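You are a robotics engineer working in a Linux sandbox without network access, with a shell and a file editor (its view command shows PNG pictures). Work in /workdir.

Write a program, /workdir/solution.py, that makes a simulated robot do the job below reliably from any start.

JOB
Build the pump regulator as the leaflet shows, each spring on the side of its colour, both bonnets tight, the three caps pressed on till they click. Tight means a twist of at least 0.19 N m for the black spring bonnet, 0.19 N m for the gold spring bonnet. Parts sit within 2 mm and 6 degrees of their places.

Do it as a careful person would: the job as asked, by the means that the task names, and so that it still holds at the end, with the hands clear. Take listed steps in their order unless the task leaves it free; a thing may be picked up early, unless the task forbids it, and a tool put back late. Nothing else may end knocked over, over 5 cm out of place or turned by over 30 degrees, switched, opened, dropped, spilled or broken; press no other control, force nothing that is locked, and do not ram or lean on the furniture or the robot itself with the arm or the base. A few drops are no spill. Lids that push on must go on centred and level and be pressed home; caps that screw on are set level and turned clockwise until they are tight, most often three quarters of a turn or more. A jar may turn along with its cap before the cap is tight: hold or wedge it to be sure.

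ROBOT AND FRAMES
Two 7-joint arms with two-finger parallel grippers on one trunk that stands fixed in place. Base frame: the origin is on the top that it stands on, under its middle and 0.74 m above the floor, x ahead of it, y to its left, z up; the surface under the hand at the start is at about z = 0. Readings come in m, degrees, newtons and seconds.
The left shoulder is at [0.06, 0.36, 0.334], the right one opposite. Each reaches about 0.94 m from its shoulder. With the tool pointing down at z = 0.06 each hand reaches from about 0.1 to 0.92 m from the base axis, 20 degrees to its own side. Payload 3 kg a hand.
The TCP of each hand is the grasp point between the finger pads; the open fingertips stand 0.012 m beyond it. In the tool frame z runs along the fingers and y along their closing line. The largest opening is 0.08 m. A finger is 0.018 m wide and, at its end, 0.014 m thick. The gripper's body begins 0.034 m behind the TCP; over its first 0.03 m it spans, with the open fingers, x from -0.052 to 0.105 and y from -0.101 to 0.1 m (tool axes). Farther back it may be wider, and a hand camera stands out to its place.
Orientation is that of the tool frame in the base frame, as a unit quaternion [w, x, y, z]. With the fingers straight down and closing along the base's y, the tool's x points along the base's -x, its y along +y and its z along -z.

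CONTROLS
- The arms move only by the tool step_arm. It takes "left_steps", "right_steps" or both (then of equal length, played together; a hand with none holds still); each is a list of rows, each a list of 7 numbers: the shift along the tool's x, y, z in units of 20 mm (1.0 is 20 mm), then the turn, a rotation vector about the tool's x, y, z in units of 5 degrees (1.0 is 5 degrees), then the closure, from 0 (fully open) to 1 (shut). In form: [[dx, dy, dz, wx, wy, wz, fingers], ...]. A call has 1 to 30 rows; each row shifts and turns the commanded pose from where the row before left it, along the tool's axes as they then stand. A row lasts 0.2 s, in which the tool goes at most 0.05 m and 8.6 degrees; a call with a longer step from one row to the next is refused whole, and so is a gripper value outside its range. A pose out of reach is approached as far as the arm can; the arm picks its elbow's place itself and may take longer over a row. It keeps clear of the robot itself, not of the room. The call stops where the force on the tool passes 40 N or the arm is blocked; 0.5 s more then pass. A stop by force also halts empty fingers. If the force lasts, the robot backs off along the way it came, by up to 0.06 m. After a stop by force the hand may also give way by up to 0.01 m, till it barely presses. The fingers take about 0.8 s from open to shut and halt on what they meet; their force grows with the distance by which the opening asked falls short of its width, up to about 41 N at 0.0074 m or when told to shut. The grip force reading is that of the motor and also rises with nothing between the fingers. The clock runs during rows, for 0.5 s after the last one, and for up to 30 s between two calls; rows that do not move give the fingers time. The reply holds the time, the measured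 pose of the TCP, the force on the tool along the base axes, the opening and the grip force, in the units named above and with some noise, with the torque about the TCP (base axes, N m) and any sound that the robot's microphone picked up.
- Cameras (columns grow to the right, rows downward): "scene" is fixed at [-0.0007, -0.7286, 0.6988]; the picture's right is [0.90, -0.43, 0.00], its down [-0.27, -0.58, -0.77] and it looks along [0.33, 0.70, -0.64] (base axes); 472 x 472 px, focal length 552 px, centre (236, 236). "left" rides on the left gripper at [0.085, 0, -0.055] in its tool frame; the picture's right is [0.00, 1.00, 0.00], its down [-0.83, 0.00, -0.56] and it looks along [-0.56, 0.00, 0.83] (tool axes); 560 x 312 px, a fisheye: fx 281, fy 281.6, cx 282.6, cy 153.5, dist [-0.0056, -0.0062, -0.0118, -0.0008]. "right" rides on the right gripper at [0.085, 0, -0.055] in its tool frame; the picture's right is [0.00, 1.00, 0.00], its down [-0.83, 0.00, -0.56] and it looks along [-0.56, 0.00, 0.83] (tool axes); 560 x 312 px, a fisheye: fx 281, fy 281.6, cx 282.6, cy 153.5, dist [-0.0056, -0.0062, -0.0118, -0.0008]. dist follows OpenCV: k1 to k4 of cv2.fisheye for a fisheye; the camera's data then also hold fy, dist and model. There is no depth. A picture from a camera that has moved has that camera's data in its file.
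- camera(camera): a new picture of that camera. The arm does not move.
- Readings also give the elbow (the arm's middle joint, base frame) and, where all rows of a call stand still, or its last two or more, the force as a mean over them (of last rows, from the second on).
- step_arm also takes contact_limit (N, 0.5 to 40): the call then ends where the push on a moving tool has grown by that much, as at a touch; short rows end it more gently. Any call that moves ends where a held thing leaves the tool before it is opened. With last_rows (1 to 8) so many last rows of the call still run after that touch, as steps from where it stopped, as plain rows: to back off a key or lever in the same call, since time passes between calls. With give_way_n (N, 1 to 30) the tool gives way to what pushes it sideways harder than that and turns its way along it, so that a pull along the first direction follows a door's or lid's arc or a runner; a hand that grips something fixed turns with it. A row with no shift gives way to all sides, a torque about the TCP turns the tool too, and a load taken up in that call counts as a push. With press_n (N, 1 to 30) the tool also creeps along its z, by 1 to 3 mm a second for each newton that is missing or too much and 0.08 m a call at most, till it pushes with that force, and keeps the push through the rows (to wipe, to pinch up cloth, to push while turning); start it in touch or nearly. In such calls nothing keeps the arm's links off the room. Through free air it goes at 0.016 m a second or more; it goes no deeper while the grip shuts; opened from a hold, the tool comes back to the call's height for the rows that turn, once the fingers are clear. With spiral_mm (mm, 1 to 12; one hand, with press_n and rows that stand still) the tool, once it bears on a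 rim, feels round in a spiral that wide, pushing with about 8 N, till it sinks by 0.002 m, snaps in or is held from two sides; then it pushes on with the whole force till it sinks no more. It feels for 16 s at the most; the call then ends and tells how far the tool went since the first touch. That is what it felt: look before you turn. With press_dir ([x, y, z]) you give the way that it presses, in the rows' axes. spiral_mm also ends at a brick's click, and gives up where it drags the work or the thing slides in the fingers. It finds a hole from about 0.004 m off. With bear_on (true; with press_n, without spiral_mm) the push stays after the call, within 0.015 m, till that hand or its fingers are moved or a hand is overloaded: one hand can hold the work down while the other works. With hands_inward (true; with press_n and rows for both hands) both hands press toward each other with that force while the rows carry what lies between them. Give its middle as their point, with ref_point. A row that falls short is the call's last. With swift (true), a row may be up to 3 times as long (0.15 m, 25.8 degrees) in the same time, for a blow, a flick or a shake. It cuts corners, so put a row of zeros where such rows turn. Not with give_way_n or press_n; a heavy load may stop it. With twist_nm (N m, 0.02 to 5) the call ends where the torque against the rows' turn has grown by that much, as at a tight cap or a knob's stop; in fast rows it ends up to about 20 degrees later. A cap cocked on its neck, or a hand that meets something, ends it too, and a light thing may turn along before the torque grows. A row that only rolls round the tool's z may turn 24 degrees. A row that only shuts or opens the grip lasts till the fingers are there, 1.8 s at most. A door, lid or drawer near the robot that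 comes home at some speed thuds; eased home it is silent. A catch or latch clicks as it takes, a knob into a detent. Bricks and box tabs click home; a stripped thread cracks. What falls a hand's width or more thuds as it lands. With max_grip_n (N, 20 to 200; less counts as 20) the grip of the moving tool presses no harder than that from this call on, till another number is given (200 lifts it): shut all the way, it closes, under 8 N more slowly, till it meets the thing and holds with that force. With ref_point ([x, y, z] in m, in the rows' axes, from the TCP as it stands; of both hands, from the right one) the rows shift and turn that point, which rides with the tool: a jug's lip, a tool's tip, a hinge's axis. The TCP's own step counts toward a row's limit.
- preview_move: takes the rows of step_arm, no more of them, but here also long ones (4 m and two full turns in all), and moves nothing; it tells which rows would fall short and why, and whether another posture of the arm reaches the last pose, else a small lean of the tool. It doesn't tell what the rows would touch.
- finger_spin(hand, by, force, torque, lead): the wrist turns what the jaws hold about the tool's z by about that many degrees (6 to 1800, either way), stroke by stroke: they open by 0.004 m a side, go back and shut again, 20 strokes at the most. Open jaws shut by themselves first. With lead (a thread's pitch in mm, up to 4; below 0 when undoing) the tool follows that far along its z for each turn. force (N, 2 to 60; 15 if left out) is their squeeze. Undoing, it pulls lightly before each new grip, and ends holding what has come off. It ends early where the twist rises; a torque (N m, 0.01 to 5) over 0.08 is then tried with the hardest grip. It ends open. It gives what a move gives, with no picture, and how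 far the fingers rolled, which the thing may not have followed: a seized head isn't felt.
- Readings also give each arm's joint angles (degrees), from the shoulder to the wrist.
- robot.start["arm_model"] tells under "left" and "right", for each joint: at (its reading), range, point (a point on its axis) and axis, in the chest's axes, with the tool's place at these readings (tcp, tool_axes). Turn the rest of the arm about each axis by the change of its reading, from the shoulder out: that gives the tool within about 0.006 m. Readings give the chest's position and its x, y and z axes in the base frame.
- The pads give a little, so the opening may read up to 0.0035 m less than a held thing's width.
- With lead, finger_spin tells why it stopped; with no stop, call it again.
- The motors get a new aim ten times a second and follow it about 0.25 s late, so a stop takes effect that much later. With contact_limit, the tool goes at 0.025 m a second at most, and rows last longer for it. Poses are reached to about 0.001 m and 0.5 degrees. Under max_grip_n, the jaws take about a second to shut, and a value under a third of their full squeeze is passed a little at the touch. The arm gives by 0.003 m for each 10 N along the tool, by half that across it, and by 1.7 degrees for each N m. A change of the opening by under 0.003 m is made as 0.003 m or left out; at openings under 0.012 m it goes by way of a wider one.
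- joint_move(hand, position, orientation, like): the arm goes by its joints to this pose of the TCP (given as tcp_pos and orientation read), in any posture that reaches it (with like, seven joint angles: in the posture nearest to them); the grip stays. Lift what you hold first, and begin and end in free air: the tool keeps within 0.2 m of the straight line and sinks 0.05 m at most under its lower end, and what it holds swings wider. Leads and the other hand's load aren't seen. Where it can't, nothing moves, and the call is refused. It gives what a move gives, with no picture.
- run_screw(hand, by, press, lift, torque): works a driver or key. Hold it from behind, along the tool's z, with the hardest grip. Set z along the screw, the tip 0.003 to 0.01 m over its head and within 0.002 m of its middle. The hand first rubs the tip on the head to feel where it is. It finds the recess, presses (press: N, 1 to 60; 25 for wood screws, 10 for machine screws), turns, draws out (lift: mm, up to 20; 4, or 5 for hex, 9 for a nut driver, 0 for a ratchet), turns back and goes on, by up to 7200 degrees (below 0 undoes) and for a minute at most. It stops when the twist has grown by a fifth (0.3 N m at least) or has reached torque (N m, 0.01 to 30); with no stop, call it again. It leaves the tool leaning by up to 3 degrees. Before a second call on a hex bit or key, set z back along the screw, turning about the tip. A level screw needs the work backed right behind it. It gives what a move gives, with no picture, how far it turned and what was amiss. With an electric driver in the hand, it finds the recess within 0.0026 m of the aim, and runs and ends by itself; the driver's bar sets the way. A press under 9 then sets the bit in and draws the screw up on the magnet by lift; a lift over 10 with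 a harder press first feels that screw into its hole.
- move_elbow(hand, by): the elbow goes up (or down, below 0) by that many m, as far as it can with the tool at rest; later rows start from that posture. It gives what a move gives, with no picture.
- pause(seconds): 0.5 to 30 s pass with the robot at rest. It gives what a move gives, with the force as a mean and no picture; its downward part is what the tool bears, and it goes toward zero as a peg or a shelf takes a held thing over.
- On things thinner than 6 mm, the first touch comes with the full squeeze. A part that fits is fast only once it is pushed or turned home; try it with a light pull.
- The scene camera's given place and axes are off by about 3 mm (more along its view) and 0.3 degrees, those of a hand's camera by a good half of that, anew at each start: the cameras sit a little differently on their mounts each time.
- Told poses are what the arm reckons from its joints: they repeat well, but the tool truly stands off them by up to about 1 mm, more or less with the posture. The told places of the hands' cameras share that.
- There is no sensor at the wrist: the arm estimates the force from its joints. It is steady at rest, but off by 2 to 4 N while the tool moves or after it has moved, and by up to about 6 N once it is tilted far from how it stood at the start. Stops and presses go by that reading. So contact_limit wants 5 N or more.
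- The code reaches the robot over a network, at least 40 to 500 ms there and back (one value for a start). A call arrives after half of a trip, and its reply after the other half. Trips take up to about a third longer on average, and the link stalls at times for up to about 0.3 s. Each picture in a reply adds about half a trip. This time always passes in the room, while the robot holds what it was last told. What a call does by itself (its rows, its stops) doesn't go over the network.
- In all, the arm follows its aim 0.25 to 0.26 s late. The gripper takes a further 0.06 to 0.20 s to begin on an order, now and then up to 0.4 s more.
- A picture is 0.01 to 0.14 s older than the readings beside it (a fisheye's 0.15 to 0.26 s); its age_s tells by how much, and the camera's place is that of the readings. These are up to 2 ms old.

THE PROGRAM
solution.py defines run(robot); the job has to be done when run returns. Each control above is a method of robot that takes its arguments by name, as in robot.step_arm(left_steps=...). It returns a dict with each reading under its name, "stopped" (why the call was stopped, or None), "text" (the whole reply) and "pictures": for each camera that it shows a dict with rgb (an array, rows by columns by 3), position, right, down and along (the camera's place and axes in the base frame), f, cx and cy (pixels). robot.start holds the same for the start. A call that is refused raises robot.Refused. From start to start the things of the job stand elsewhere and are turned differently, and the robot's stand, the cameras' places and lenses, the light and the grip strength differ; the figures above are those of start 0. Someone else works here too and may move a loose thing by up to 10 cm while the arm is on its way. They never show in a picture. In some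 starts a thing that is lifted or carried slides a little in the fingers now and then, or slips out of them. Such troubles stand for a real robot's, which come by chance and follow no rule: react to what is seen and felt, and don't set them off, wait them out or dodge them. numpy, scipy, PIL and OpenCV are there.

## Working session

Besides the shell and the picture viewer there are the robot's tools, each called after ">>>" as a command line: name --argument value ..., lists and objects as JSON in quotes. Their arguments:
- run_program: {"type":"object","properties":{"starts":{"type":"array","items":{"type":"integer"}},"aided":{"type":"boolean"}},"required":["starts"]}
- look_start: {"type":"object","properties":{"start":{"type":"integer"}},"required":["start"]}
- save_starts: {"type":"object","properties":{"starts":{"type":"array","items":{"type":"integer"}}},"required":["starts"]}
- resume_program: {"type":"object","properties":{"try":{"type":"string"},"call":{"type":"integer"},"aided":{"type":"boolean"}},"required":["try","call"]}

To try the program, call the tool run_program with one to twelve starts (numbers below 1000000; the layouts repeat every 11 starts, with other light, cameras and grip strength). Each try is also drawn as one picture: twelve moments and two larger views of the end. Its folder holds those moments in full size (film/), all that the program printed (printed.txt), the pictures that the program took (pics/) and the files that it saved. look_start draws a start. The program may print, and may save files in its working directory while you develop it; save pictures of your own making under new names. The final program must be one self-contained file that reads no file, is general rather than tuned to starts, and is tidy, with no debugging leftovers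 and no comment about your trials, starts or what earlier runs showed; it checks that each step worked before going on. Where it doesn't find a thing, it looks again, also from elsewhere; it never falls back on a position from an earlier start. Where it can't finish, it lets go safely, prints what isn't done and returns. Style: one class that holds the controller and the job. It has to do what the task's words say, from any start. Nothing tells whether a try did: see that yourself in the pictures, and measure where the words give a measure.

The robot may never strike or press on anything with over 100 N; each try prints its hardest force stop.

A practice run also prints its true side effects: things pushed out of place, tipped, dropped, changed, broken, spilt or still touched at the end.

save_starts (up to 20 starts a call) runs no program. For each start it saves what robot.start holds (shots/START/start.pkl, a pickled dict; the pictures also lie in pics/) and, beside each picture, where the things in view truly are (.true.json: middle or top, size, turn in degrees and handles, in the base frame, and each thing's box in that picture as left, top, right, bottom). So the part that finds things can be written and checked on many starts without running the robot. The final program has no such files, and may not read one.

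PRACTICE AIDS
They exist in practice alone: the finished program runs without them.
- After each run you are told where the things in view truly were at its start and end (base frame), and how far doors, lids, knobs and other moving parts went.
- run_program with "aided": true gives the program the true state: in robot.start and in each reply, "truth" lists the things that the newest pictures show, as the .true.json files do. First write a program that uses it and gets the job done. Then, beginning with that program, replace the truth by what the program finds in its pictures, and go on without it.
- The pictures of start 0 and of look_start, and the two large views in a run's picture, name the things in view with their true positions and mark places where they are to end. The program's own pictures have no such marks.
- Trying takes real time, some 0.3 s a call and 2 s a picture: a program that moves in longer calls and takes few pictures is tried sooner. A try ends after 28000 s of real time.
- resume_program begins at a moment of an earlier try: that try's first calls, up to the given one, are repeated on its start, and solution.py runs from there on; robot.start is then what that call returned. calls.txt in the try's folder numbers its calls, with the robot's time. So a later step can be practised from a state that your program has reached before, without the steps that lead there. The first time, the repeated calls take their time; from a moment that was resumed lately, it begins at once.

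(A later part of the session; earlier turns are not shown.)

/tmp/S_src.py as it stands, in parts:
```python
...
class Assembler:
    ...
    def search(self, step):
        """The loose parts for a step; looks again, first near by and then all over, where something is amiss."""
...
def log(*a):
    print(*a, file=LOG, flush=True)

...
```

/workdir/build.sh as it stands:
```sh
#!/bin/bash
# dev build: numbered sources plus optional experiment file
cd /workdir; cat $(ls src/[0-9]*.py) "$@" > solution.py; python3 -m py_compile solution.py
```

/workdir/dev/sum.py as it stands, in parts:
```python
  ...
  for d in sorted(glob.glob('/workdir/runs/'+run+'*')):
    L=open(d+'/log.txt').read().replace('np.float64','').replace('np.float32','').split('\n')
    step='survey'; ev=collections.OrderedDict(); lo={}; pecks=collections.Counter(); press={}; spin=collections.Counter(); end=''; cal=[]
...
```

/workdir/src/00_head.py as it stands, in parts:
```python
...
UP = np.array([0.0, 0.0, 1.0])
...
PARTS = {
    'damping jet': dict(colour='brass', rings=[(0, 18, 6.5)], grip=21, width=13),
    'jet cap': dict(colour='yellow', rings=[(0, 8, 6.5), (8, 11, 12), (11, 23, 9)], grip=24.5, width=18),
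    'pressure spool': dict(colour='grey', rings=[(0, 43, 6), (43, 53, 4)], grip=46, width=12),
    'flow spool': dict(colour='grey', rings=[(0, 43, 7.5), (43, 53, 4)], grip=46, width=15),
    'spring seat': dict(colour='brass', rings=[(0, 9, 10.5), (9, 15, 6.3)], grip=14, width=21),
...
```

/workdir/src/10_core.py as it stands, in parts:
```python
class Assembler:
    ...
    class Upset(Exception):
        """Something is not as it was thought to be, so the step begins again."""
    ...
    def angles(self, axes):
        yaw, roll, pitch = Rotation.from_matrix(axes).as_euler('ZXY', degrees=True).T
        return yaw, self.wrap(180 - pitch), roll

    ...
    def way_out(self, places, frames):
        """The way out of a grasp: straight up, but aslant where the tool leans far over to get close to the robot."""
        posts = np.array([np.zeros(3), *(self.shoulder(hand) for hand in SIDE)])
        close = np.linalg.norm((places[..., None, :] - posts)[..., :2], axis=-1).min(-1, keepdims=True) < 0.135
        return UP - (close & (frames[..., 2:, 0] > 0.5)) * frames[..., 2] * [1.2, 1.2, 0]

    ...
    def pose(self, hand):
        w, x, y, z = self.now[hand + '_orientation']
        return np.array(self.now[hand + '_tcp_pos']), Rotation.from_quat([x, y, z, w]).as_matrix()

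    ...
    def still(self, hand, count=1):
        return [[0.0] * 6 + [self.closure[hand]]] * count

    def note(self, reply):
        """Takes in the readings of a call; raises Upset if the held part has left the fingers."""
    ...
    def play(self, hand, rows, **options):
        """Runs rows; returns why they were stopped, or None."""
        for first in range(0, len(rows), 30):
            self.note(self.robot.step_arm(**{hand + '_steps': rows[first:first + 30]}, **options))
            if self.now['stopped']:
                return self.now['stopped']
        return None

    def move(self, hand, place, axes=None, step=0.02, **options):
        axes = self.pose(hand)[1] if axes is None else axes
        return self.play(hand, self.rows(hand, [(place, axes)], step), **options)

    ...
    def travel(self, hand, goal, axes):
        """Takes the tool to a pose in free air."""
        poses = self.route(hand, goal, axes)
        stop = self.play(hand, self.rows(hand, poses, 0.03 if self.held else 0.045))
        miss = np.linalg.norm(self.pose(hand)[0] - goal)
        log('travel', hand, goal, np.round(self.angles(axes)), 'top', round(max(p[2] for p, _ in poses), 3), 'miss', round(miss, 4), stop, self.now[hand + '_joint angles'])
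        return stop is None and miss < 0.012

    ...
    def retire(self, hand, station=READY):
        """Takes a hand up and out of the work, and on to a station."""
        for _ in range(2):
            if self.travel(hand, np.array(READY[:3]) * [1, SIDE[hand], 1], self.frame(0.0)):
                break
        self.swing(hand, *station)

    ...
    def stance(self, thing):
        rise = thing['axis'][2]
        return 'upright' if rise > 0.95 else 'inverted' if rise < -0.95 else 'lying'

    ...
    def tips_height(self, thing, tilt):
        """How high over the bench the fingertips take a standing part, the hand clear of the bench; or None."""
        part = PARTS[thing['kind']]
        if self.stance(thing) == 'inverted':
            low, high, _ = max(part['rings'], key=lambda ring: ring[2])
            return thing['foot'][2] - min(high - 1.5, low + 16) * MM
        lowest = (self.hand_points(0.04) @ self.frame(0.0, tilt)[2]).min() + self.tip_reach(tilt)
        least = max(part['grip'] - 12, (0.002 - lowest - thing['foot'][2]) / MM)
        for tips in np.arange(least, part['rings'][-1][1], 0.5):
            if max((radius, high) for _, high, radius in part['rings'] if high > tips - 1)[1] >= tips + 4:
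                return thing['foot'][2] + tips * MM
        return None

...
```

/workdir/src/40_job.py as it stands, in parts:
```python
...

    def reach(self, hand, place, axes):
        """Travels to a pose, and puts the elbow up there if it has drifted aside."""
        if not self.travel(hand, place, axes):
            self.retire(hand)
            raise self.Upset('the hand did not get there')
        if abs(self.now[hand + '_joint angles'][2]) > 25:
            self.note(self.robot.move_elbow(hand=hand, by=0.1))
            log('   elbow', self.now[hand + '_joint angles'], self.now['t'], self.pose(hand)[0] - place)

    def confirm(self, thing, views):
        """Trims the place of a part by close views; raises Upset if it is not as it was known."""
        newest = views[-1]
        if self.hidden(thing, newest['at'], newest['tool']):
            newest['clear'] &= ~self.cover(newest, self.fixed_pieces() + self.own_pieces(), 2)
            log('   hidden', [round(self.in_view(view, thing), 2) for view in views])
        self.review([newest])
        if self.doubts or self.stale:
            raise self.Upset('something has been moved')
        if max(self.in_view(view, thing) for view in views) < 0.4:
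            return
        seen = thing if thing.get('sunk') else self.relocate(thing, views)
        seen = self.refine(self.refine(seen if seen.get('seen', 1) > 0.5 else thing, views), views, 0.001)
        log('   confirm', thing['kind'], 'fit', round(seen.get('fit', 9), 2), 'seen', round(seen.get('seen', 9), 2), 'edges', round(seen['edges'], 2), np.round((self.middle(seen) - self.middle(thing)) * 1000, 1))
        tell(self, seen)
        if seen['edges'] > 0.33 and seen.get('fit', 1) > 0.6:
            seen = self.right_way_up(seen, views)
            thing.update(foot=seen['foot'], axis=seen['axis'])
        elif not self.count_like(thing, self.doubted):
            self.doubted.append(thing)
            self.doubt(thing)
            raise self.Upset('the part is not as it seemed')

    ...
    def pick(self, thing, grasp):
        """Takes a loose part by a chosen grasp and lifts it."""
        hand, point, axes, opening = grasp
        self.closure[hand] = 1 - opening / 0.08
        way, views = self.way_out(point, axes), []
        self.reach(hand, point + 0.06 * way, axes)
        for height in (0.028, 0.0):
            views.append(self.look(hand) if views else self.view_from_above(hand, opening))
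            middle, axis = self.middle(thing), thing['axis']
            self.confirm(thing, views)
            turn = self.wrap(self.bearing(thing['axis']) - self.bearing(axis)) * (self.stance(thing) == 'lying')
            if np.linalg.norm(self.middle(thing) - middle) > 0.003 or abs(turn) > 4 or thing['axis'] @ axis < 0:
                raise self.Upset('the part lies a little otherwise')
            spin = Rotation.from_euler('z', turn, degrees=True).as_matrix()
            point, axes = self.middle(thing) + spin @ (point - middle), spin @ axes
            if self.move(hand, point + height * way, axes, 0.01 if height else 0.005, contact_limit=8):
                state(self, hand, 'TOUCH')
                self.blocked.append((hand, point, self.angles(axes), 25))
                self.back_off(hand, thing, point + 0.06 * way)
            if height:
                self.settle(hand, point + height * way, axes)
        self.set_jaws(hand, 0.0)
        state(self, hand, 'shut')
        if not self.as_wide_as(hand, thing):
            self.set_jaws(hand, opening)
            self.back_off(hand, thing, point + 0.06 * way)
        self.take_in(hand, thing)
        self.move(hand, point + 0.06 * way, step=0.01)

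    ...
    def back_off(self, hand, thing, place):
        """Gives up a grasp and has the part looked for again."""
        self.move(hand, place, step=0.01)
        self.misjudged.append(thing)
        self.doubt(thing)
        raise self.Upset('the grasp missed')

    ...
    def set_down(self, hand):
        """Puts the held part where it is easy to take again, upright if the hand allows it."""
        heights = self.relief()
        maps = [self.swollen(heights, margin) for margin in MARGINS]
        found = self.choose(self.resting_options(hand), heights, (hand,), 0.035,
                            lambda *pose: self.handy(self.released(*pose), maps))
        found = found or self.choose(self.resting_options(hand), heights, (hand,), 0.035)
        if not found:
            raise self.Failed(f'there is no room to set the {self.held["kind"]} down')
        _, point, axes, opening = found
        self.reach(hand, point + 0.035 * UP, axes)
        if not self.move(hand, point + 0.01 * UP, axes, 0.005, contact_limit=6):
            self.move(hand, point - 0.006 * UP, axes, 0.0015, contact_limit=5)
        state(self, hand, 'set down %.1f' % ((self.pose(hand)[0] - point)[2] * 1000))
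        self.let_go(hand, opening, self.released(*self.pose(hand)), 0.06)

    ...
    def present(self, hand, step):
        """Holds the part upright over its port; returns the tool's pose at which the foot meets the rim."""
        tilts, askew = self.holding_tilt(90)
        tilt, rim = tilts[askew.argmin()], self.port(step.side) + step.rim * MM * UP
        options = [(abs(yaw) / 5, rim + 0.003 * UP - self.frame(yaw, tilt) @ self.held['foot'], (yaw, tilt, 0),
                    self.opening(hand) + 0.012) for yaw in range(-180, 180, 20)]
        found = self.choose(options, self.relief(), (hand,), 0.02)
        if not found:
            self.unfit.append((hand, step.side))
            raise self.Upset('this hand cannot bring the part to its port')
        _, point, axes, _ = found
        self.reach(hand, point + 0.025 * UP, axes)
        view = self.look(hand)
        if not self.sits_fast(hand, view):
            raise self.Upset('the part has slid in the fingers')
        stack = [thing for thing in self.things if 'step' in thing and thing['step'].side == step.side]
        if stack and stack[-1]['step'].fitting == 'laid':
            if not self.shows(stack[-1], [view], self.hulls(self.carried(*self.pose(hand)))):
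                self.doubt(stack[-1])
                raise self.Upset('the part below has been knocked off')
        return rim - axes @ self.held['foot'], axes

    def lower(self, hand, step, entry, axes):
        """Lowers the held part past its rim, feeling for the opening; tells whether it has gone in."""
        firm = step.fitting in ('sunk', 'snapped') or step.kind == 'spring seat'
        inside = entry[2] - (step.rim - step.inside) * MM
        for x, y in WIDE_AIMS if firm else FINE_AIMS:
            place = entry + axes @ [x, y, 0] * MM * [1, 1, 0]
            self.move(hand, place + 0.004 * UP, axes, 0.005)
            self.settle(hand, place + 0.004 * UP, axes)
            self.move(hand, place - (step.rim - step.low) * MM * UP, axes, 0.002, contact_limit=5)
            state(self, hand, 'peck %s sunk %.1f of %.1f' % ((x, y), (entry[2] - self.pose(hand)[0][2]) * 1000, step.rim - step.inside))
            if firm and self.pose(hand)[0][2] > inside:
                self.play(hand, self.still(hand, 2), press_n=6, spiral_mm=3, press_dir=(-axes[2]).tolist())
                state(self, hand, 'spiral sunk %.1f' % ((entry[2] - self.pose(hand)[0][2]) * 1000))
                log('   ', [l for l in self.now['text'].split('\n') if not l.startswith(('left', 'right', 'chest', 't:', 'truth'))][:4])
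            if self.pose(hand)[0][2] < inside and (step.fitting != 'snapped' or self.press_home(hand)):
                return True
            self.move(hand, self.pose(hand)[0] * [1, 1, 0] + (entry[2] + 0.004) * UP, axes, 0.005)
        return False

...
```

```bash
cd /workdir && cat src/30_find.py
```

```text
    # ---------------------------------------------------------------- finding the fixtures

    @staticmethod
    def grid(xs, ys, cell):
        x, y = np.meshgrid(np.arange(*xs, cell), np.arange(*ys, cell), indexing='ij')
        return np.dstack([x, y, np.zeros_like(x)])

    def plan(self, views, images, points):
        """The mean of what the views' images show at a grid of points; near views count more."""
        total, weights = 0.0, 0.4
        for view, image in zip(views, images):
            local = self.seen_from(view, points)
            pixels = self.flatten(local)
            weight = np.minimum(0.35 / np.linalg.norm(local, axis=-1), 1.3) ** 2
            weight *= self.sample((image != 0).astype(np.float32), pixels)
            total, weights = total + weight * self.sample(image, pixels), weights + weight
        return total / weights

    def evidence(self, view, colour, hidden=()):
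        """An image that is 1 where a colour shows, -1 on the bare bench and 0 where neither can be told."""
        shares = view['shares']
        shown = shares[colour] * ~(view['robot'] | self.cover(view, hidden, 2))
        return (shown.astype(np.float32) - shares['bench']) * view['clear'] / 255

    def find_block(self, views, colour, height, x, y, area, yaws, hidden=()):
        """The place where a level rectangle (its spans in mm) of a colour stands out best from the bench."""
        points = self.grid(*area, 0.004)
        plan = self.plan(views, [self.evidence(view, colour, hidden) for view in views], points + height * UP)
        size = (int(np.hypot(np.abs(x).max(), np.abs(y).max()) / 4) + 5) * 0.004
        pattern, best = self.grid((-size, size + MM), (-size, size + MM), 0.004) / MM, (0.0, None)
        for yaw in yaws:
            a, b = pattern @ self.heading(yaw), pattern @ self.heading(yaw + 90)
            outside = np.max([x[0] - a, a - x[1], y[0] - b, b - y[1]], 0)
            kernel = np.clip(-outside / 2, -1, 1) * (outside < 14)
            scores = cv2.filter2D(plan, -1, kernel / np.abs(kernel).sum(), borderType=cv2.BORDER_CONSTANT)
            if scores.max() > best[0]:
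                best = scores.max(), dict(centre=points.reshape(-1, 3)[scores.argmax()], yaw=float(yaw))
        log('block', colour, best)
        return best[1] if best[0] > 0.25 else None

    def fit_place(self, views, place, shapes, reach, turn, hidden=()):
        """Moves a place on the bench till the shapes that stand there meet the views' edges."""
        for share in (1.0, 0.4):
            moves = self.shifts(reach * share, (1, 0, 0), (0, 1, 0)) + self.turns(turn * share, place['centre'], UP)
            shift, spin, found = self.fit(views, shapes(place), place['centre'], moves, hidden)
            place.update(centre=place['centre'] + shift, yaw=place['yaw'] + self.bearing(spin[:, 0]))
        return found

    def slab(self, place, length, width, corner, heights):
        """A block with rounded upright edges, all in mm."""
        return np.vstack([self.circle(centre, UP, corner * MM, 12) for centre in self.block(
            place, (corner - length / 2, length / 2 - corner), (corner - width / 2, width / 2 - corner), heights)])

    def body_shapes(self, body):
        return [([self.slab(body, 88, 220, 3, (0, 10))], 'blue'), ([self.slab(body, 56, 156, 8, (68,))], 'grey')]

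    def carrier_shapes(self, carrier):
        return [([self.slab(carrier, 150, 40, 4, (0, 18))], 'grey')]

    def leaflet_piece(self, leaflet):
        return np.vstack([self.block(leaflet, (0, 193), (-210, 210), (0,)),
                          self.block(leaflet, (186, 193), (-210, 210), (265,))])

    def find_body(self, views):
        """Finds the regulator's body and, by its labels, which is its red side."""
        body = self.find_block(views, 'blue', 0.01, (-44, 44), (-110, 110), ((0.1, 0.6), (-0.5, 0.5)), range(-90, 90, 3))
        if body:
            self.fit_place(views, body, self.body_shapes, 0.007, 3)
            self.body = max((body, dict(body, yaw=body['yaw'] + 180)), key=lambda turned: self.label_match(views, turned))

    def find_fixtures(self, views):
        """Finds the leaflet and the two carriers."""
        self.carriers = []
        self.leaflet = self.find_block(views, 'grey', 0.0, (0, 200), (-210, 210), ((0.3, 0.8), (-0.55, 0.65)),
                                       range(-30, 31, 2), self.fixed_pieces())
        if self.leaflet:
            log('leaflet', self.fit_place(views, self.leaflet, lambda place: [([self.leaflet_piece(place)], 'grey')], 0.012, 2))
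        for _ in range(2):
            carrier = self.find_block(views, 'grey', 0.016, (-75, 75), (-20, 20), ((0.0, 0.62), (-0.56, 0.62)),
                                      range(-180, 0, 4), self.scenery())
            if carrier:
                log('carrier', self.fit_place(views, carrier, self.carrier_shapes, 0.006, 4, self.scenery()))
                self.carriers.append(carrier)

    def bore_shapes(self):
        """The sharp edges on top of the empty body."""
        discs = [(0, 68, 6.7, 'dark'), (1, 77, 6.3, 'dark'), (-1, 77, 7.8, 'dark'),
                 (1, 78, 12.8, 'light'), (-1, 78, 12.8, 'light')]
        return [([self.circle(self.port(side) + z * MM * UP, UP, radius * MM, 48)], shade)
                for side, z, radius, shade in discs] + self.body_shapes(self.body)[1:]

    def label_match(self, views, body):
        """How much red and green shows where a heading of the body puts its two labels."""
        return sum(float(view['shares'][colour][self.cover(view, [self.block(body, (-28, 28), span, (30, 60))])].sum())
                   for view in views for colour, span in (('red', (20, 75)), ('green', (-75, -20))))

    def calibrate(self, hand, views):
        """Fits the place of the body and the mounting error of a hand's camera to views from all round."""
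        camera = self.cameras[hand]
        for size, turn in ((0.005, 0.3), (0.003, 0.6), (0.0015, 0.4), (0.001, 0.4)):
            body = self.shifts(size, (1, 0, 0), (0, 1, 0)) + self.turns(turn, self.body['centre'], UP)
            amounts, found = self.align(views, self.bore_shapes(), lambda view: (
                body + self.shifts(-size, *view['tool'].T) + self.turns(-turn, view['at'], *view['tool'].T)))
            self.body = dict(centre=self.body['centre'] + size * np.append(amounts[:2], 0),
                             yaw=self.body['yaw'] + turn * amounts[2])
            camera.update(offset=camera['offset'] + size * amounts[3:6],
                          turn=Rotation.from_rotvec(np.radians(turn) * amounts[6:]).as_matrix() @ camera['turn'])
        log('calibrated', hand, self.body, camera['offset'], np.degrees(Rotation.from_matrix(camera['turn']).as_rotvec()), found)
        if found > 0.55:
            camera['body'] = self.body

    def find_bench(self, views):
        """Marks the cells of the height map that lie on the bench top."""
        points = self.grid(*BENCH, 0.004)
        plan = self.plan(views, [(view['shares']['bench'] / np.float32(127) - 1) * view['clear'] for view in views], points)
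        bare = cv2.morphologyEx((plan > 0.2).astype(np.uint8), cv2.MORPH_OPEN, np.ones((5, 5), np.uint8))
        _, labels, sizes, _ = cv2.connectedComponentsWithStats(bare)
        top = points[labels == 1 + sizes[1:, cv2.CC_STAT_AREA].argmax()]
        self.bench = cv2.erode(self.height_map([top + UP]), np.ones((7, 7), np.uint8)) > 0

    def scenery(self):
        """Convex pieces of the body, the carriers and the leaflet."""
        return self.fixed_pieces() + ([self.leaflet_piece(self.leaflet)] if self.leaflet else [])

    # ---------------------------------------------------------------- finding the parts

    def posed(self, kind, spot, stance):
        """A part that rests with its middle over a spot: upright (90), inverted (-90) or lying, top toward a heading."""
        rings = np.array(PARTS[kind]['rings']) * MM
        if stance in ('upright', 'inverted'):
            axis = UP if stance == 'upright' else -UP
        else:
            rises = np.radians(np.arange(-25, 25.1, 0.5))[:, None, None]
            heights = (rings[:, 2:] * np.cos(rises) - (rings[:, :2] - self.balance(kind)) * np.sin(rises)).max((1, 2))
            rise = rises.ravel()[heights.argmin()]
            axis = self.heading(stance) * np.cos(rise) + UP * np.sin(rise)
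        thing = dict(kind=kind, foot=spot - axis * self.length(kind) / 2, axis=axis)
        thing['foot'][2] += spot[2] - np.vstack(self.hulls(thing))[:, 2].min()
        return thing

    def match(self, thing, views, images, reach):
        """Slides a part over the bench to where its outline holds the most evidence, and notes how well it fits."""
        steps = self.grid((-reach, reach + 1e-6), (-reach, reach + 1e-6), max(0.5 * MM, reach / 14))
        pieces, sums, area = self.hulls(thing, 16), np.zeros((*steps.shape[:2], 2)), 1.0
        for view, image in zip(views, images):
            local = self.seen_from(view, self.middle(thing) + steps)
            pixels = self.flatten(local)
            centre = pixels[len(steps) // 2, len(steps) // 2]
            if local[..., 2].min() < 0.04 or np.any(np.abs(centre - VIEW_SIZE / 2) > VIEW_SIZE / 2 + 20):
                continue
            flat = [cv2.convexHull(self.project(view, piece).astype(np.float32))[:, 0] for piece in pieces]
            corner, far = np.floor(np.vstack(flat).min(0)) - 1, np.ceil(np.vstack(flat).max(0)) + 2
            mask = np.zeros((3 * (far - corner)).astype(int)[::-1], np.float32)
            for outline in flat:
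                cv2.fillConvexPoly(mask, np.round(3 * (outline - corner) + 1).astype(np.int32), 1)
            mask = cv2.resize(mask, None, fx=1 / 3, fy=1 / 3, interpolation=cv2.INTER_AREA)
            span = np.ceil(np.abs(pixels - centre).max((0, 1))) + 1
            patch = self.sample(image, self.grid(*np.stack([corner - span, far + span], 1), 1).transpose(1, 0, 2))
            held, told = (cv2.matchTemplate(layer, mask, cv2.TM_CCORR) for layer in (patch, np.abs(patch)))
            held = (held + cv2.dilate(held, np.ones((3, 3), np.uint8))) / 2
            sums += self.sample(np.dstack([held, told]), pixels - centre + span)
            area += mask.sum()
        best = np.unravel_index(sums[..., 0].argmax(), steps.shape[:2])
        score, told = sums[best]
        return dict(thing, foot=thing['foot'] + steps[best], score=score - 0.08 * (area - told),
                    fit=score / (told + 20), seen=told / area)

    def poses_near(self, kind, spot, views, images):
        """The best place near a spot for each of the ways in which a part can rest."""
        def attempt(stance, place, reach):
            return self.match(self.posed(kind, place * [1, 1, 0] + spot * UP, stance), views, images, reach)

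        def best(things):
            return max(things, key=lambda thing: thing['score'])

        rings, length = PARTS[kind]['rings'], self.length(kind)
        stances = ['upright'] + ['inverted'] * (len(rings) > 1 and length < 0.03)
        poses = [attempt(stance, spot, 0.012) for stance in stances]
        rough = best(attempt(heading, spot, 0.008 + length / 3) for heading in range(0, 360 if len(rings) > 1 else 180, 20))
        for flip in (0, 180)[:len(rings)]:
            lying = best(attempt(self.bearing(rough['axis']) + flip + turn, self.middle(rough), 0.008) for turn in (-8, 0, 8))
            poses.append(best(attempt(self.bearing(lying['axis']) + turn, self.middle(lying), 0.004) for turn in (-4, 0, 4)))
        return poses

    def colour_evidence(self, views, colour, known):
        """Evidence for a colour in each view, without what the scenery and the known parts account for."""
        hidden = [piece for thing in known for piece in self.hulls(thing)]
        if colour == 'grey':
            hidden += self.scenery()
        else:
            hidden += [self.leaflet_piece(self.leaflet)] if self.leaflet else []
            hidden += [self.block(self.body, (-28, 28), (-78, 78), (36, 60))] * (colour in ('red', 'green'))
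        return [self.evidence(view, colour, hidden) for view in views]

    def refine(self, thing, views, reach=0.003, hidden=()):
        """A part moved over the bench, and turned if it lies, till its outline meets the edges in the views."""
        middle, colour = self.middle(thing), PARTS[thing['kind']]['colour']
        moves = self.shifts(reach, (1, 0, 0), (0, 1, 0))
        if self.stance(thing) == 'lying':
            moves += self.turns(6, middle, UP)
        shift, spin, found = self.fit(views, [(self.hulls(thing, 48), colour)], middle, moves, hidden)
        return dict(thing, foot=middle + shift + spin @ (thing['foot'] - middle), axis=spin @ thing['axis'], edges=found)

    def hollow_on_top(self, cap, views):
        """Above 0 where the views show that a tamper cap's dark, open end is the one taken for its top."""
        radius, votes = PARTS[cap['kind']]['rings'][0][2] * MM, 0.0
        for sign, centre in ((1, cap['foot'] + cap['axis'] * self.length(cap['kind'])), (-1, cap['foot'])):
            spots = np.stack([self.circle(centre, cap['axis'], share * radius) for share in (0.25, 0.82)])
            for view in views:
                sight = view['at'] + view['tool'] @ view['place'] - centre
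                facing = sign * cap['axis'] @ self.unit(sight)
                pixels = self.project(view, spots)
                if facing > 0.3 and self.sample(view['clear'].astype(np.uint8), pixels).all():
                    middle, rim = np.median(self.sample(view['rgb'], pixels).max(2), 1)
                    votes += sign * facing * np.clip(0.75 - middle / (rim + 1), -0.25, 0.25) / np.linalg.norm(sight)
        return votes

    def right_way_up(self, thing, views):
        """A part as it is, or turned end for end if the views show it so."""
        turned = dict(thing, foot=thing['foot'] + thing['axis'] * self.length(thing['kind']), axis=-thing['axis'])
        if 'tamper' in thing['kind']:
            log('   hollow', round(self.hollow_on_top(thing, views), 2))
            return turned if self.hollow_on_top(thing, views) > 0 else thing
        if len(PARTS[thing['kind']]['rings']) > 1 and self.length(thing['kind']) < 0.03 and self.stance(thing) != 'lying':
            turned = self.refine(turned, views)
            log('   flip', round(thing['edges'], 2), round(turned['edges'], 2))
            return turned if turned['edges'] > thing['edges'] + 0.06 else thing
        return thing

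    def spools_in_carriers(self, views, kinds, area):
        """The spools that stand in the carriers' holes."""
        holes = [hole for carrier in self.carriers for hole in self.block(carrier, (-50, 0, 50), (0,), (6,))
                 if all(low < value < high for value, (low, high) in zip(hole, area))]
        found = []
        for kind in ('pressure spool', 'flow spool'):
            taken = [thing['foot'] for thing in self.things + found]
            tries = [self.refine(dict(kind=kind, foot=hole, axis=UP, sunk=12), views, 0.0015) for hole in holes
                     if kind in kinds and all(np.linalg.norm(hole - foot) > 0.01 for foot in taken)]
            log('   holes', kind, [round(t['edges'], 2) for t in tries])
            best = max(tries, key=lambda thing: thing['edges'], default=None)
            if best and best['edges'] > 0.42:
                found.append(best)
        return found

    @staticmethod
    def count_like(thing, things):
        """How many of some parts are of a part's kind and rest just like it."""
        return sum(other['kind'] == thing['kind'] and other['axis'] @ thing['axis'] > 0.95
                   and np.linalg.norm(other['foot'] - thing['foot']) < 0.004 for other in things)

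    def detect(self, views, kinds, area=BENCH):
        """Looks in an area for parts of the listed kinds, apart from those already known."""
        points = self.grid(*area, MAP_CELL)
        points[..., 2] = self.at_points(self.height_map(self.fixed_pieces()), points)
        free = self.at_points(self.bench & (self.own < 0.04), points)
        found = self.spools_in_carriers(views, kinds, area)
        wanted = list(kinds)
        for thing in found:
            wanted.remove(thing['kind'])
        for colour in ('yellow', 'red', 'green', 'brass', 'grey'):
            fresh, misses = free.copy(), 0
            while misses < 4 and any(PARTS[kind]['colour'] == colour for kind in wanted):
                images = self.colour_evidence(views, colour, self.things + found)
                plan = cv2.GaussianBlur(self.plan(views, images, points + 0.008 * UP), (0, 0), 2.0) * fresh
                if plan.max() < 0.2:
                    break
                spot = points.reshape(-1, 3)[plan.argmax()]
                tries = [thing for kind in PARTS if PARTS[kind]['colour'] == colour
                         for thing in self.poses_near(kind, spot, views, images)]
                most = max(thing['score'] for thing in tries)
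                near = sorted(views, key=lambda view: np.linalg.norm(self.seen_from(view, spot)))[:12]
                tries = [self.refine(thing, near) for thing in tries if thing['score'] >= most - 0.25 * abs(most)]
                thing = max(tries, key=lambda thing: thing['score'] / abs(most) + 1.5 * thing['edges']
                            + 0.1 * (thing['kind'] in wanted) + 0.07 * thing['axis'][2]
                            - 0.3 * self.count_like(thing, self.misjudged))
                log('   blob', colour, spot, round(plan.max(), 2), [(t['kind'], self.stance(t), int(t['score']), round(t['fit'], 2), round(t['seen'], 2), round(t['edges'], 2)) for t in sorted(tries, key=lambda t: -t['score'])[:4]])
                if thing['kind'] in wanted and thing['fit'] > 0.6 and thing['seen'] > 0.25:
                    wanted.remove(thing['kind'])
                    found.append(self.right_way_up(thing, near))
                else:
                    misses += 1
                    fresh &= np.linalg.norm((points - spot)[..., :2], axis=2) > 0.015
        return found
```

```bash
cd /workdir && ls runs | tail -12; for r in $(ls runs | grep -E '^02[67]'); do echo "## $r"; grep -A40 -E '===== pressure spool' runs/$r/log.txt | grep -E 'peck|spiral|\[.spiral|feel' | sed -e 's/np.float64//g' | cut -c1-330 | head -6; done
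```

```text
025_start42
025_start43
025_start44
025_start51
026_start42
026_start43
026_start44
026_start51
027_start45
027_start46
027_start47
027_start51
## 026_start42
   peck (0, 0) sunk 1.7 of 27.0 [ 0.3205 -0.0221  0.1228] F [ 0.   1.6 -2.9] T [-0.22, 0.0, 0.01] w 0.011 29.5 stopped in row 6 (left hand): the force on the tool changed by as much as was asked; the commanded pose now lies on the row's line, as far along as the tool got t 266.0
   spiral sunk 35.1 [ 0.3208 -0.021   0.0894] F [ 1.4 -0.1 -1.4] T [-0.13, 0.21, -0.02] w 0.011 28.9 stopped in row 2 (left hand): it sank and bears again, or is held from two sides; the commanded pose is now the measured one t 276.1
   peck (0, 0) sunk 2.9 of 27.0 [ 0.3206 -0.1179  0.1211] F [ 2.3 -0.2 -0.6] T [-0.1, 0.19, -0.1] w 0.0139 28.9 stopped in row 6 (left hand): the force on the tool changed by as much as was asked; the commanded pose now lies on the row's line, as far along as the tool got t 304.0
## 026_start43
   peck (0, 0) sunk 20.8 of 27.0 [0.3206 0.1277 0.103 ] F [ 0.2 -0.5  0.5] T [0.2, -0.19, 0.16] w 0.0106 42.9 stopped in row 15 (right hand): the force on the tool changed by as much as was asked; the commanded pose now lies on the row's line, as far along as the tool got t 282.5
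   spiral sunk 34.5 [0.3203 0.1274 0.0893] F [1.1 1.1 2.2] T [0.14, 0.03, 0.07] w 0.0106 43.3 stopped in row 2 (right hand): it sank and bears again, or is held from two sides; the commanded pose is now the measured one t 287.8
## 026_start44
   peck (0, 0) sunk 3.0 of 27.0 [ 0.321  -0.0217  0.1211] F [ 0.9 -0.5 -1. ] T [0.1, 0.15, 0.13] w 0.0103 43.2 stopped in row 6 (left hand): the force on the tool changed by as much as was asked; the commanded pose now lies on the row's line, as far along as the tool got t 361.6
   spiral sunk 34.9 [ 0.3202 -0.0222  0.0892] F [ 0.6  0.1 -0.9] T [0.17, 0.11, 0.05] w 0.0108 43.6 stopped in row 2 (left hand): it sank and bears again, or is held from two sides; the commanded pose is now the measured one t 376.7
## 026_start51
## 027_start45
   peck (0, 0) sunk 2.8 of 27.0 [ 0.3194 -0.0221  0.1208] F [ 0.7  1.8 -0.2] T [0.01, 0.05, -0.04] w 0.0107 44.2 stopped in row 5 (left hand): the force on the tool changed by as much as was asked; the commanded pose now lies on the row's line, as far along as the tool got t 306.6
   spiral sunk 34.4 [ 0.3191 -0.0217  0.0892] F [0.3 1.3 1. ] T [0.03, -0.15, -0.03] w 0.0107 44.4 stopped in row 2 (left hand): it sank and bears again, or is held from two sides; the commanded pose is now the measured one t 314.4
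## 027_start46
   peck (0, 0) sunk 32.1 of 27.0 [0.3191 0.1786 0.0918] F [-0.8 -0.2 -0.3] T [-0.07, -0.17, 0.03] w 0.0109 23.0 None t 316.4
## 027_start47
   peck (0, 0) sunk 30.0 of 27.0 [0.3194 0.1777 0.0947] F [-0.6  0.6 -0.9] T [-0.02, 0.0, 0.3] w 0.0109 40.8 None t 352.8
## 027_start51
   peck (0, 0) sunk 3.2 of 27.0 [0.32  0.178 0.121] F [-0.8 -0.6  0.1] T [0.14, 0.07, -0.04] w 0.0108 44.4 stopped in row 6 (left hand): the force on the tool changed by as much as was asked; the commanded pose now lies on the row's line, as far along as the tool got t 364.3
   spiral sunk 34.8 [0.3204 0.1781 0.0894] F [ 0.2  0.4 -0.6] T [-0.06, 0.07, 0.0] w 0.0108 44.3 stopped in row 2 (left hand): the force on the tool passed its limit at 50 N (the readings are from after the stop); the commanded pose is now the measured one t 368.8
```

```bash
cd /workdir && python3 - <<'EOF'
import re
p='src/40_job.py'
s=open(p).read()
old=s[s.index("    def reach(self, hand, place, axes):"):s.index("    def confirm(self")]
new='''    def reach(self, hand, point, axes, hover):
        """Travels to some way over a pose, and puts the elbow up there if it has drifted aside."""
        if not self.travel(hand, point + hover * self.way_out(point, axes), axes):
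            self.blocked.append((hand, point, self.angles(axes), 8))
            self.retire(hand)
            raise self.Upset('the hand did not get there')
        if abs(self.now[hand + '_joint angles'][2]) > 25:
            self.note(self.robot.move_elbow(hand=hand, by=0.1))
            log('   elbow', self.now[hand + '_joint angles'], self.now['t'])

'''
s=s.replace(old,new)
s=s.replace("self.reach(hand, point + 0.06 * way, axes)","self.reach(hand, point, axes, 0.06)")
s=s.replace("self.reach(hand, point + 0.035 * UP, axes)","self.reach(hand, point, axes, 0.035)")
s=s.replace("self.reach(hand, point + 0.025 * UP, axes)","self.reach(hand, point, axes, 0.025)")
s=s.replace('''                self.back_off(hand, thing, point + 0.06 * way)
            if height:
''','''                self.back_off(hand, thing, point + 0.06 * way)
            log('   arrived', height, np.round((self.pose(hand)[0] - point - height * way) * 1000, 1))
            if np.linalg.norm(self.pose(hand)[0] - point - height * way) > 0.004:
                self.blocked.append((hand, point, self.angles(axes), 12))
                self.move(hand, point + 0.06 * way, axes, 0.01)
                raise self.Upset('the arm falls short of the part')
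            if height:
''')
s=s.replace('''        part = PARTS[thing['kind']]
        if self.stance(thing) == 'upright':
            widths = [part['width']]
        elif abs(thing['axis'] @ self.pose(hand)[1][:, 1]) > 0.7:
''','''        part, axis = PARTS[thing['kind']], thing['axis'] @ self.pose(hand)[1]
        if axis[2] < -0.87:
            widths = [part['width']]
        elif abs(axis[1]) > 0.7:
''')
s=s.replace('''            if firm and self.pose(hand)[0][2] > inside:
                self.play(hand, self.still(hand, 2), press_n=6, spiral_mm=3, press_dir=(-axes[2]).tolist())
''','''            if firm and self.pose(hand)[0][2] > inside:
                self.play(hand, self.still(hand, 2), press_n=4 if 'spool' in step.kind else 6, spiral_mm=3, press_dir=(-axes[2]).tolist())
''')
open(p,'w').write(s)
EOF
grep -n "def side_grasps" -A8 src/10_core.py | head -12; ./build.sh; cat dev/ranks.py | head -40
```

```text
446:    def side_grasps(self, thing):
447-        """Grasps across a lying part; those that let it be stood up cost least."""
448-        part, length, axis, options = PARTS[thing['kind']], self.length(thing['kind']), thing['axis'], []
449-        widest = 2 * MM * max(ring[2] for ring in part['rings'])
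450-        best = max(0.017, min(part['grip'] * MM - 0.004, length * 0.68))
451-        hull = np.vstack(self.hulls(thing, 12))
452-        stations = {best: 0.0, **({length * 0.5: 1.5, length * 0.3: 3.0} if length > 0.03 else {length + 0.003: 1.5})}
453-        slants = np.radians(self.safe_slant(thing['kind']) - 1) * np.array([[0.0], [0.5], [1.0]])
454-        for gap, extra in ((0.024, 0.0), (0.012, 0.7)):
import sys,itertools; sys.path.insert(0,'/workdir/dev')
from lab import *
ORDER=[s.kind for s in S.STEPS]
W=pickle.load(open('/workdir/dev/worlds.pkl','rb'))
def world(L):
    a=fresh(L); a.__dict__.update(pickle.loads(pickle.dumps(W[L]))); return a
if __name__=='__main__':
  for L in range(11):
    a=world(L); out=[]
    t0=time.time()
    todo=sorted(a.things,key=lambda t:ORDER.index(t['kind']))
    for t in todo:
        r=list(itertools.islice(a.rank(a.grasp_options(t),a.relief(t)),1))
        if not r:
            keep=a.things; a.things=[t]; r=list(itertools.islice(a.rank(a.grasp_options(t),a.relief(t)),1)); a.things=keep
            out.append(f"\n     {t['kind']}: {'BLOCKED' if r else 'NONE'} {a.middle(t)} body {a.body['centre'][1]:.2f}")
        elif r[0][0]>9 or np.linalg.norm(t['foot'])<0.13: out.append(f"\n     {t['kind']} {a.middle(t)[:2].round(3)}: {r[0][0]:.1f} {r[0][1][0]} {np.round(r[0][2][2])} own {r[0][2][0]:.1f} {S.OWN[r[0][1],id(r[0][2])]};".replace('np.float64',''))
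        a.things=[x for x in a.things if x is not t]
    print(L,round(time.time()-t0,1),*out)
```

>>> run_program --starts '[45,48,49,50]' --aided true

```text
start 45: the program ran to its end; ended at 1438 s after 740 calls; force stops 0; side effects: none; picture: runs/028_start45/film.png
truly, at the start (base frame, m): pressure spool middle [0.254, -0.275, 0.033], turned -102.0 degrees; spring guide middle [0.137, -0.095, 0.011], turned -70.0 degrees; flow spool middle [0.385, -0.065, 0.027], turned 112.0 degrees; spring seat middle [0.371, -0.368, 0.008], turned 28.0 degrees; green regulator spring middle [0.311, 0.34, 0.018], turned -76.0 degrees; spring guide middle [0.249, -0.165, 0.011], turned -31.0 degrees; damping jet middle [0.222, -0.125, 0.009], turned -103.0 degrees; black spring bonnet middle [0.485, -0.312, 0.017], turned -33.0 degrees; gold spring bonnet middle [0.245, -0.017, 0.019], turned 78.0 degrees; jet cap middle [0.165, 0.067, 0.012], turned -22.0 degrees; regulator leaflet middle [0.534, -0.001, 0.133], turned -92.0 degrees; left spool carrier middle [0.243, -0.324, 0.009], turned -102.0 degrees
truly, at the end (base frame, m): black spring bonnet middle [0.32, -0.022, 0.109], turned 41.0 degrees; gold spring bonnet middle [0.32, -0.118, 0.109], turned -55.0 degrees; green tamper cap middle [0.32, -0.118, 0.148], turned 110.0 degrees; jet cap middle [0.32, -0.07, 0.071], turned 168.0 degrees; valve coil middle [0.364, -0.96, 0.022], turned -90.0 degrees

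start 48: the program ran to its end; ended at 1209 s after 558 calls; force stops 2, the hardest at 40 N; side effects: none; picture: runs/028_start48/film.png
truly, at the start (base frame, m): pressure spool middle [0.203, -0.002, 0.033], turned -90.0 degrees; spring seat middle [0.303, 0.368, 0.008], turned 18.0 degrees; red regulator spring middle [0.146, 0.07, 0.018], turned 13.0 degrees; spring guide middle [0.269, 0.166, 0.011], turned 136.0 degrees; flow spool middle [0.237, 0.241, 0.027], turned -42.0 degrees; spring seat middle [0.428, -0.083, 0.008], turned -8.0 degrees; green regulator spring middle [0.192, 0.132, 0.018], turned 108.0 degrees; spring guide middle [0.363, 0.429, 0.011], turned 151.0 degrees; black spring bonnet middle [0.34, -0.022, 0.017], turned -7.0 degrees; red tamper cap middle [0.307, 0.252, 0.009], turned -89.0 degrees; gold spring bonnet middle [0.158, 0.222, 0.019], turned 137.0 degrees; green tamper cap middle [0.212, 0.082, 0.009], turned -112.0 degrees; jet cap middle [0.139, -0.071, 0.012], turned 41.0 degrees; regulator leaflet middle [0.567, 0.161, 0.133], turned -90.0 degrees; right spool carrier middle [0.23, 0.37, 0.009], turned -90.0 degrees; left spool carrier middle [0.203, -0.052, 0.009], turned -90.0 degrees
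truly, at the end (base frame, m): black spring bonnet middle [0.32, 0.178, 0.109], turned -100.0 degrees; red tamper cap middle [0.32, 0.178, 0.148], turned -29.0 degrees; gold spring bonnet middle [0.32, 0.082, 0.109], turned 61.0 degrees; green tamper cap middle [0.32, 0.082, 0.148], turned -112.0 degrees; jet cap middle [0.32, 0.13, 0.071], turned -140.0 degrees; valve coil middle [0.363, -0.835, 0.022], turned -90.0 degrees; valve coil middle [0.363, -0.76, 0.022], turned -90.0 degrees; valve coil middle [0.363, -0.91, 0.022], turned -90.0 degrees

start 49: the program ran to its end; ended at 1349 s after 697 calls; force stops 3, the hardest at 67 N; side effects: none; picture: runs/028_start49/film.png
truly, at the start (base frame, m): spring seat middle [0.212, 0.038, 0.008], turned 122.0 degrees; red regulator spring middle [0.208, 0.094, 0.018], turned -122.0 degrees; spring guide middle [0.246, -0.24, 0.011], turned -9.0 degrees; flow spool middle [0.434, 0.412, 0.027], turned -11.0 degrees; black spring bonnet middle [0.446, -0.382, 0.017], turned 49.0 degrees; red tamper cap middle [0.377, 0.358, 0.009], turned -30.0 degrees; gold spring bonnet middle [0.363, 0.21, 0.019], turned -112.0 degrees; green tamper cap middle [0.319, -0.093, 0.009], turned -54.0 degrees; jet cap middle [0.389, 0.004, 0.012], turned -16.0 degrees; regulator leaflet middle [0.568, 0.018, 0.133], turned -89.0 degrees
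truly, at the end (base frame, m): spring seat middle [0.32, 0.078, 0.086], turned 150.0 degrees; red regulator spring middle [0.321, 0.078, 0.105], turned -122.0 degrees; spring guide middle [0.321, 0.078, 0.122], turned -12.0 degrees; spring seat middle [0.32, -0.018, 0.086], turned -158.0 degrees; green regulator spring middle [0.32, -0.018, 0.105], turned 55.0 degrees; spring guide middle [0.321, -0.018, 0.122], turned -78.0 degrees; black spring bonnet middle [0.32, 0.078, 0.109], turned 118.0 degrees; red tamper cap middle [0.32, 0.078, 0.148], turned -52.0 degrees; gold spring bonnet middle [0.32, -0.018, 0.109], turned -2.0 degrees; green tamper cap middle [0.32, -0.018, 0.148], turned -172.0 degrees; jet cap middle [0.32, 0.03, 0.071], turned -7.0 degrees; valve coil middle [0.364, -0.86, 0.022], turned -90.0 degrees; valve coil middle [0.364, -0.935, 0.022], turned -90.0 degrees

start 50: the program ran to its end; ended at 1416 s after 725 calls; force stops 0; side effects: none; picture: runs/028_start50/film.png
truly, at the start (base frame, m): pressure spool middle [0.245, -0.032, 0.033], turned -94.0 degrees; spring seat middle [0.245, 0.04, 0.008], turned 128.0 degrees; red regulator spring middle [0.473, -0.225, 0.018], turned -39.0 degrees; spring guide middle [0.296, -0.159, 0.011], turned -157.0 degrees; flow spool middle [0.222, 0.106, 0.027], turned -44.0 degrees; spring seat middle [0.186, -0.046, 0.008], turned -168.0 degrees; green regulator spring middle [0.426, 0.322, 0.018], turned 107.0 degrees; spring guide middle [0.291, 0.502, 0.011], turned -124.0 degrees; damping jet middle [0.241, 0.15, 0.009], turned 180.0 degrees; black spring bonnet middle [0.338, -0.091, 0.017], turned 161.0 degrees; red tamper cap middle [0.407, 0.48, 0.009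], turned -161.0 degrees; gold spring bonnet middle [0.4, 0.098, 0.019], turned 67.0 degrees; green tamper cap middle [0.106, 0.007, 0.009], turned 166.0 degrees; jet cap middle [0.206, -0.247, 0.012], turned 58.0 degrees; regulator leaflet middle [0.571, 0.184, 0.133], turned -91.0 degrees; left spool carrier middle [0.241, -0.081, 0.009], turned -94.0 degrees
truly, at the end (base frame, m): black spring bonnet middle [0.32, 0.178, 0.109], turned -74.0 degrees; red tamper cap middle [0.32, 0.178, 0.148], turned -147.0 degrees; gold spring bonnet middle [0.32, 0.082, 0.109], turned -128.0 degrees; green tamper cap middle [0.32, 0.082, 0.148], turned 86.0 degrees; jet cap middle [0.32, 0.13, 0.071], turned -123.0 degrees; valve coil middle [0.364, -0.835, 0.022], turned -90.0 degrees; valve coil middle [0.364, -0.76, 0.022], turned -90.0 degrees; valve coil middle [0.364, -0.91, 0.022], turned -90.0 degrees
```

```bash
cd /workdir; python3 dev/sum.py 028; for r in 45 48 49 50; do echo "## $r"; cat runs/028_start$r/printed.txt | tail -3; grep -E 'passed its limit|spiral sunk' runs/028_start$r/log.txt | sed -e 's/np.float64//g' | cut -c1-200; done; grep -h arrived runs/028*/log.txt | python3 -c "
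import sys,re,numpy as np
v=[np.linalg.norm([float(x) for x in re.search(r'\[(.*)\]',l).group(1).split()]) for l in sys.stdin]
print(len(v),np.percentile(v,[50,90,99,100]))"
```

```text
## 028_start45 L1 end 1438.2 cal [0.76, 0.76] press ['16', '23', '16'] spin [1462, 1395] pecks {}
   low {'shows spool': 0.47, 'sits guide': 0.39}
    jet cap 0 : slid -2.9
    spring seat -1 : the arm falls short of the part, set-0.1
    gold spring bonnet -1 : set-1.8, set1.4
    green tamper cap -1 : LOST, has slipped out, LR, the arm falls short of the part, lies a little otherwise, LOST, has slipped out, LR, set0.4, set-2.6
## 028_start48 L4 end 1209.3 cal [0.75, 0.77] press ['16', '16', '23'] spin [1422, 1393] pecks {}
   low {'shows spool': 0.41, 'sits guide': 0.41, 'sits bonnet': 0.46}
    red tamper cap 1 : set-0.0, slid -5.0
## 028_start49 L5 end 1348.8 cal [0.71, 0.77] press ['23', '23'] spin [1482, 1396] pecks {}
   low {'shows spool': 0.47, 'sits guide': 0.35, 'sits bonnet': 0.46}
    damping jet 0 : slid -3.7
    spring seat -1 : slid -4.5
    spring guide -1 : set0.2, LOST, has slipped out, LR, set1.5, is not as it seemed, LR, TRAVEL miss 0.3894 None [30.5, 15.7, 10.3, 114.6, 161.7, -32.9, -143.6], TRAVEL miss 0.3861 None [30.0, 14.6, 10.6, 115.2, 162.0, -32.8, -144.0], SWING, set-0.9
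    black spring bonnet 1 : set0.5, slid -1.8
## 028_start50 L6 end 1415.7 cal [0.76, 0.75] press ['16', '23', '23'] spin [1393, 1471] pecks {}
   low {'sits spool': 0.49, 'shows spool': 0.46, 'sits guide': 0.38}
    spring guide 1 : something has been moved, LR
    gold spring bonnet -1 : LOST, has slipped out, LR, set-0.2, lies a little otherwise, set1.3
    red tamper cap 1 : LOST, has slipped out, LR, set-0.9, lies a little otherwise, set1.1
## 45
   spiral sunk 8.1 [ 0.3211 -0.0708  0.0873] F [-1.7  1.8  2.4] T [0.0, -0.03, 0.1] w 0.0166 44.2 stopped in row 2 (right hand): it sank and bears again, or is held from two sides; the commanded pose 
## 48
   spiral sunk 10.0 [0.3208 0.1305 0.0795] F [ 1.5 -0.7  0. ] T [0.15, 0.16, 0.06] w 0.0118 37.8 stopped in row 2 (left hand): it sank and bears again, or is held from two sides; the commanded pose is
   peck (0, 0) sunk 58.9 of 51.0 [0.3191 0.1781 0.1365] F [ 1.2 -0.2 -3.8] T [-0.04, 0.22, 0.09] w 0.0347 37.8 stopped in row 3 (left hand): the force on the tool passed its limit at 40 N (the reading
   shut [0.421  0.3495 0.0173] F [0.2 1.1 0.9] T [-0.13, 0.06, -0.01] w 0.0201 38.1 stopped in row 1 (left hand): the force on the tool passed its limit at 40 N (the readings are from after the stop);
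   spiral sunk 9.1 [0.3198 0.1784 0.1642] F [ 0.3 -0.1  1.4] T [0.04, 0.11, 0.02] w 0.0198 38.0 stopped in row 2 (left hand): it sank and bears again, or is held from two sides; the commanded pose is 
## 49
   spiral sunk 13.2 [0.3207 0.0309 0.0791] F [-0.2 -0.6  0.7] T [0.2, -0.01, 0.09] w 0.0115 38.8 stopped in row 2 (right hand): it sank and bears again, or is held from two sides; the commanded pose i
   spiral sunk 7.6 [0.3197 0.0299 0.0848] F [-0.2  0.  -0.2] T [0.01, 0.09, -0.09] w 0.0167 39.7 stopped in row 2 (right hand): it sank and bears again, or is held from two sides; the commanded pose i
   spiral sunk 34.6 [0.3196 0.0779 0.0897] F [ 1.4 -0.2  2.1] T [0.19, 0.17, 0.05] w 0.0109 39.1 stopped in row 2 (left hand): the force on the tool passed its limit at 40 N (the readings are from aft
    ['the left tool went since the first touch: [-0.0005, 0.0002, 0.0]', 'head pan, tilt: [0.4, 69.1]', 'stops so far: 1, the hardest at 40 N', 'stopped in row 2 (left hand): the force on the tool pas
   spiral sunk 34.5 [ 0.3206 -0.0184  0.0898] F [ 1.8 -2.   1.6] T [0.35, 0.22, 0.08] w 0.0139 39.7 stopped in row 2 (left hand): it sank and bears again, or is held from two sides; the commanded pose
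   peck (0, 0) sunk 10.0 of 6.5 [0.3207 0.0763 0.1378] F [ 0.6 -2.1  3.6] T [0.35, 0.05, 0.02] w 0.0198 39.0 stopped in row 10 (left hand): the force on the tool passed its limit at 46 N (the readings
swing left [1.2, 1.2, 14.2, 131.6, 25.1, 33.2, -75.5] stopped (left hand): the force on the tool passed its limit at 67 N (the readings are from after the stop); the commanded pose is now the measured
   spiral sunk 11.5 [ 0.3215 -0.0171  0.1567] F [ 0.6 -0.4  0.8] T [0.18, 0.18, 0.06] w 0.0236 39.2 stopped in row 2 (right hand): it sank and bears again, or is held from two sides; the commanded pos
## 50
   spiral sunk 9.9 [0.3197 0.13   0.0792] F [ 1.1 -1.3  1.5] T [0.01, 0.01, 0.18] w 0.0117 32.0 stopped in row 2 (right hand): it sank and bears again, or is held from two sides; the commanded pose is
   spiral sunk 7.3 [0.3202 0.1299 0.0851] F [2.5 1.  0.3] T [0.07, 0.21, -0.04] w 0.0168 31.5 stopped in row 2 (left hand): it sank and bears again, or is held from two sides; the commanded pose is no
   spiral sunk 10.0 [0.3196 0.1781 0.0922] F [-0.3  1.1 -0.3] T [-0.02, -0.13, 0.04] w 0.0203 32.0 stopped in row 2 (left hand): it sank and bears again, or is held from two sides; the commanded pose 
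   spiral sunk 10.3 [0.3209 0.082  0.1574] F [ 1.4 -1.1  1.5] T [0.08, -0.04, 0.18] w 0.0238 32.1 stopped in row 2 (right hand): it sank and bears again, or is held from two sides; the commanded pose 
174 [ 0.67082039  1.08027566  3.98253042 17.7081902 ]
```

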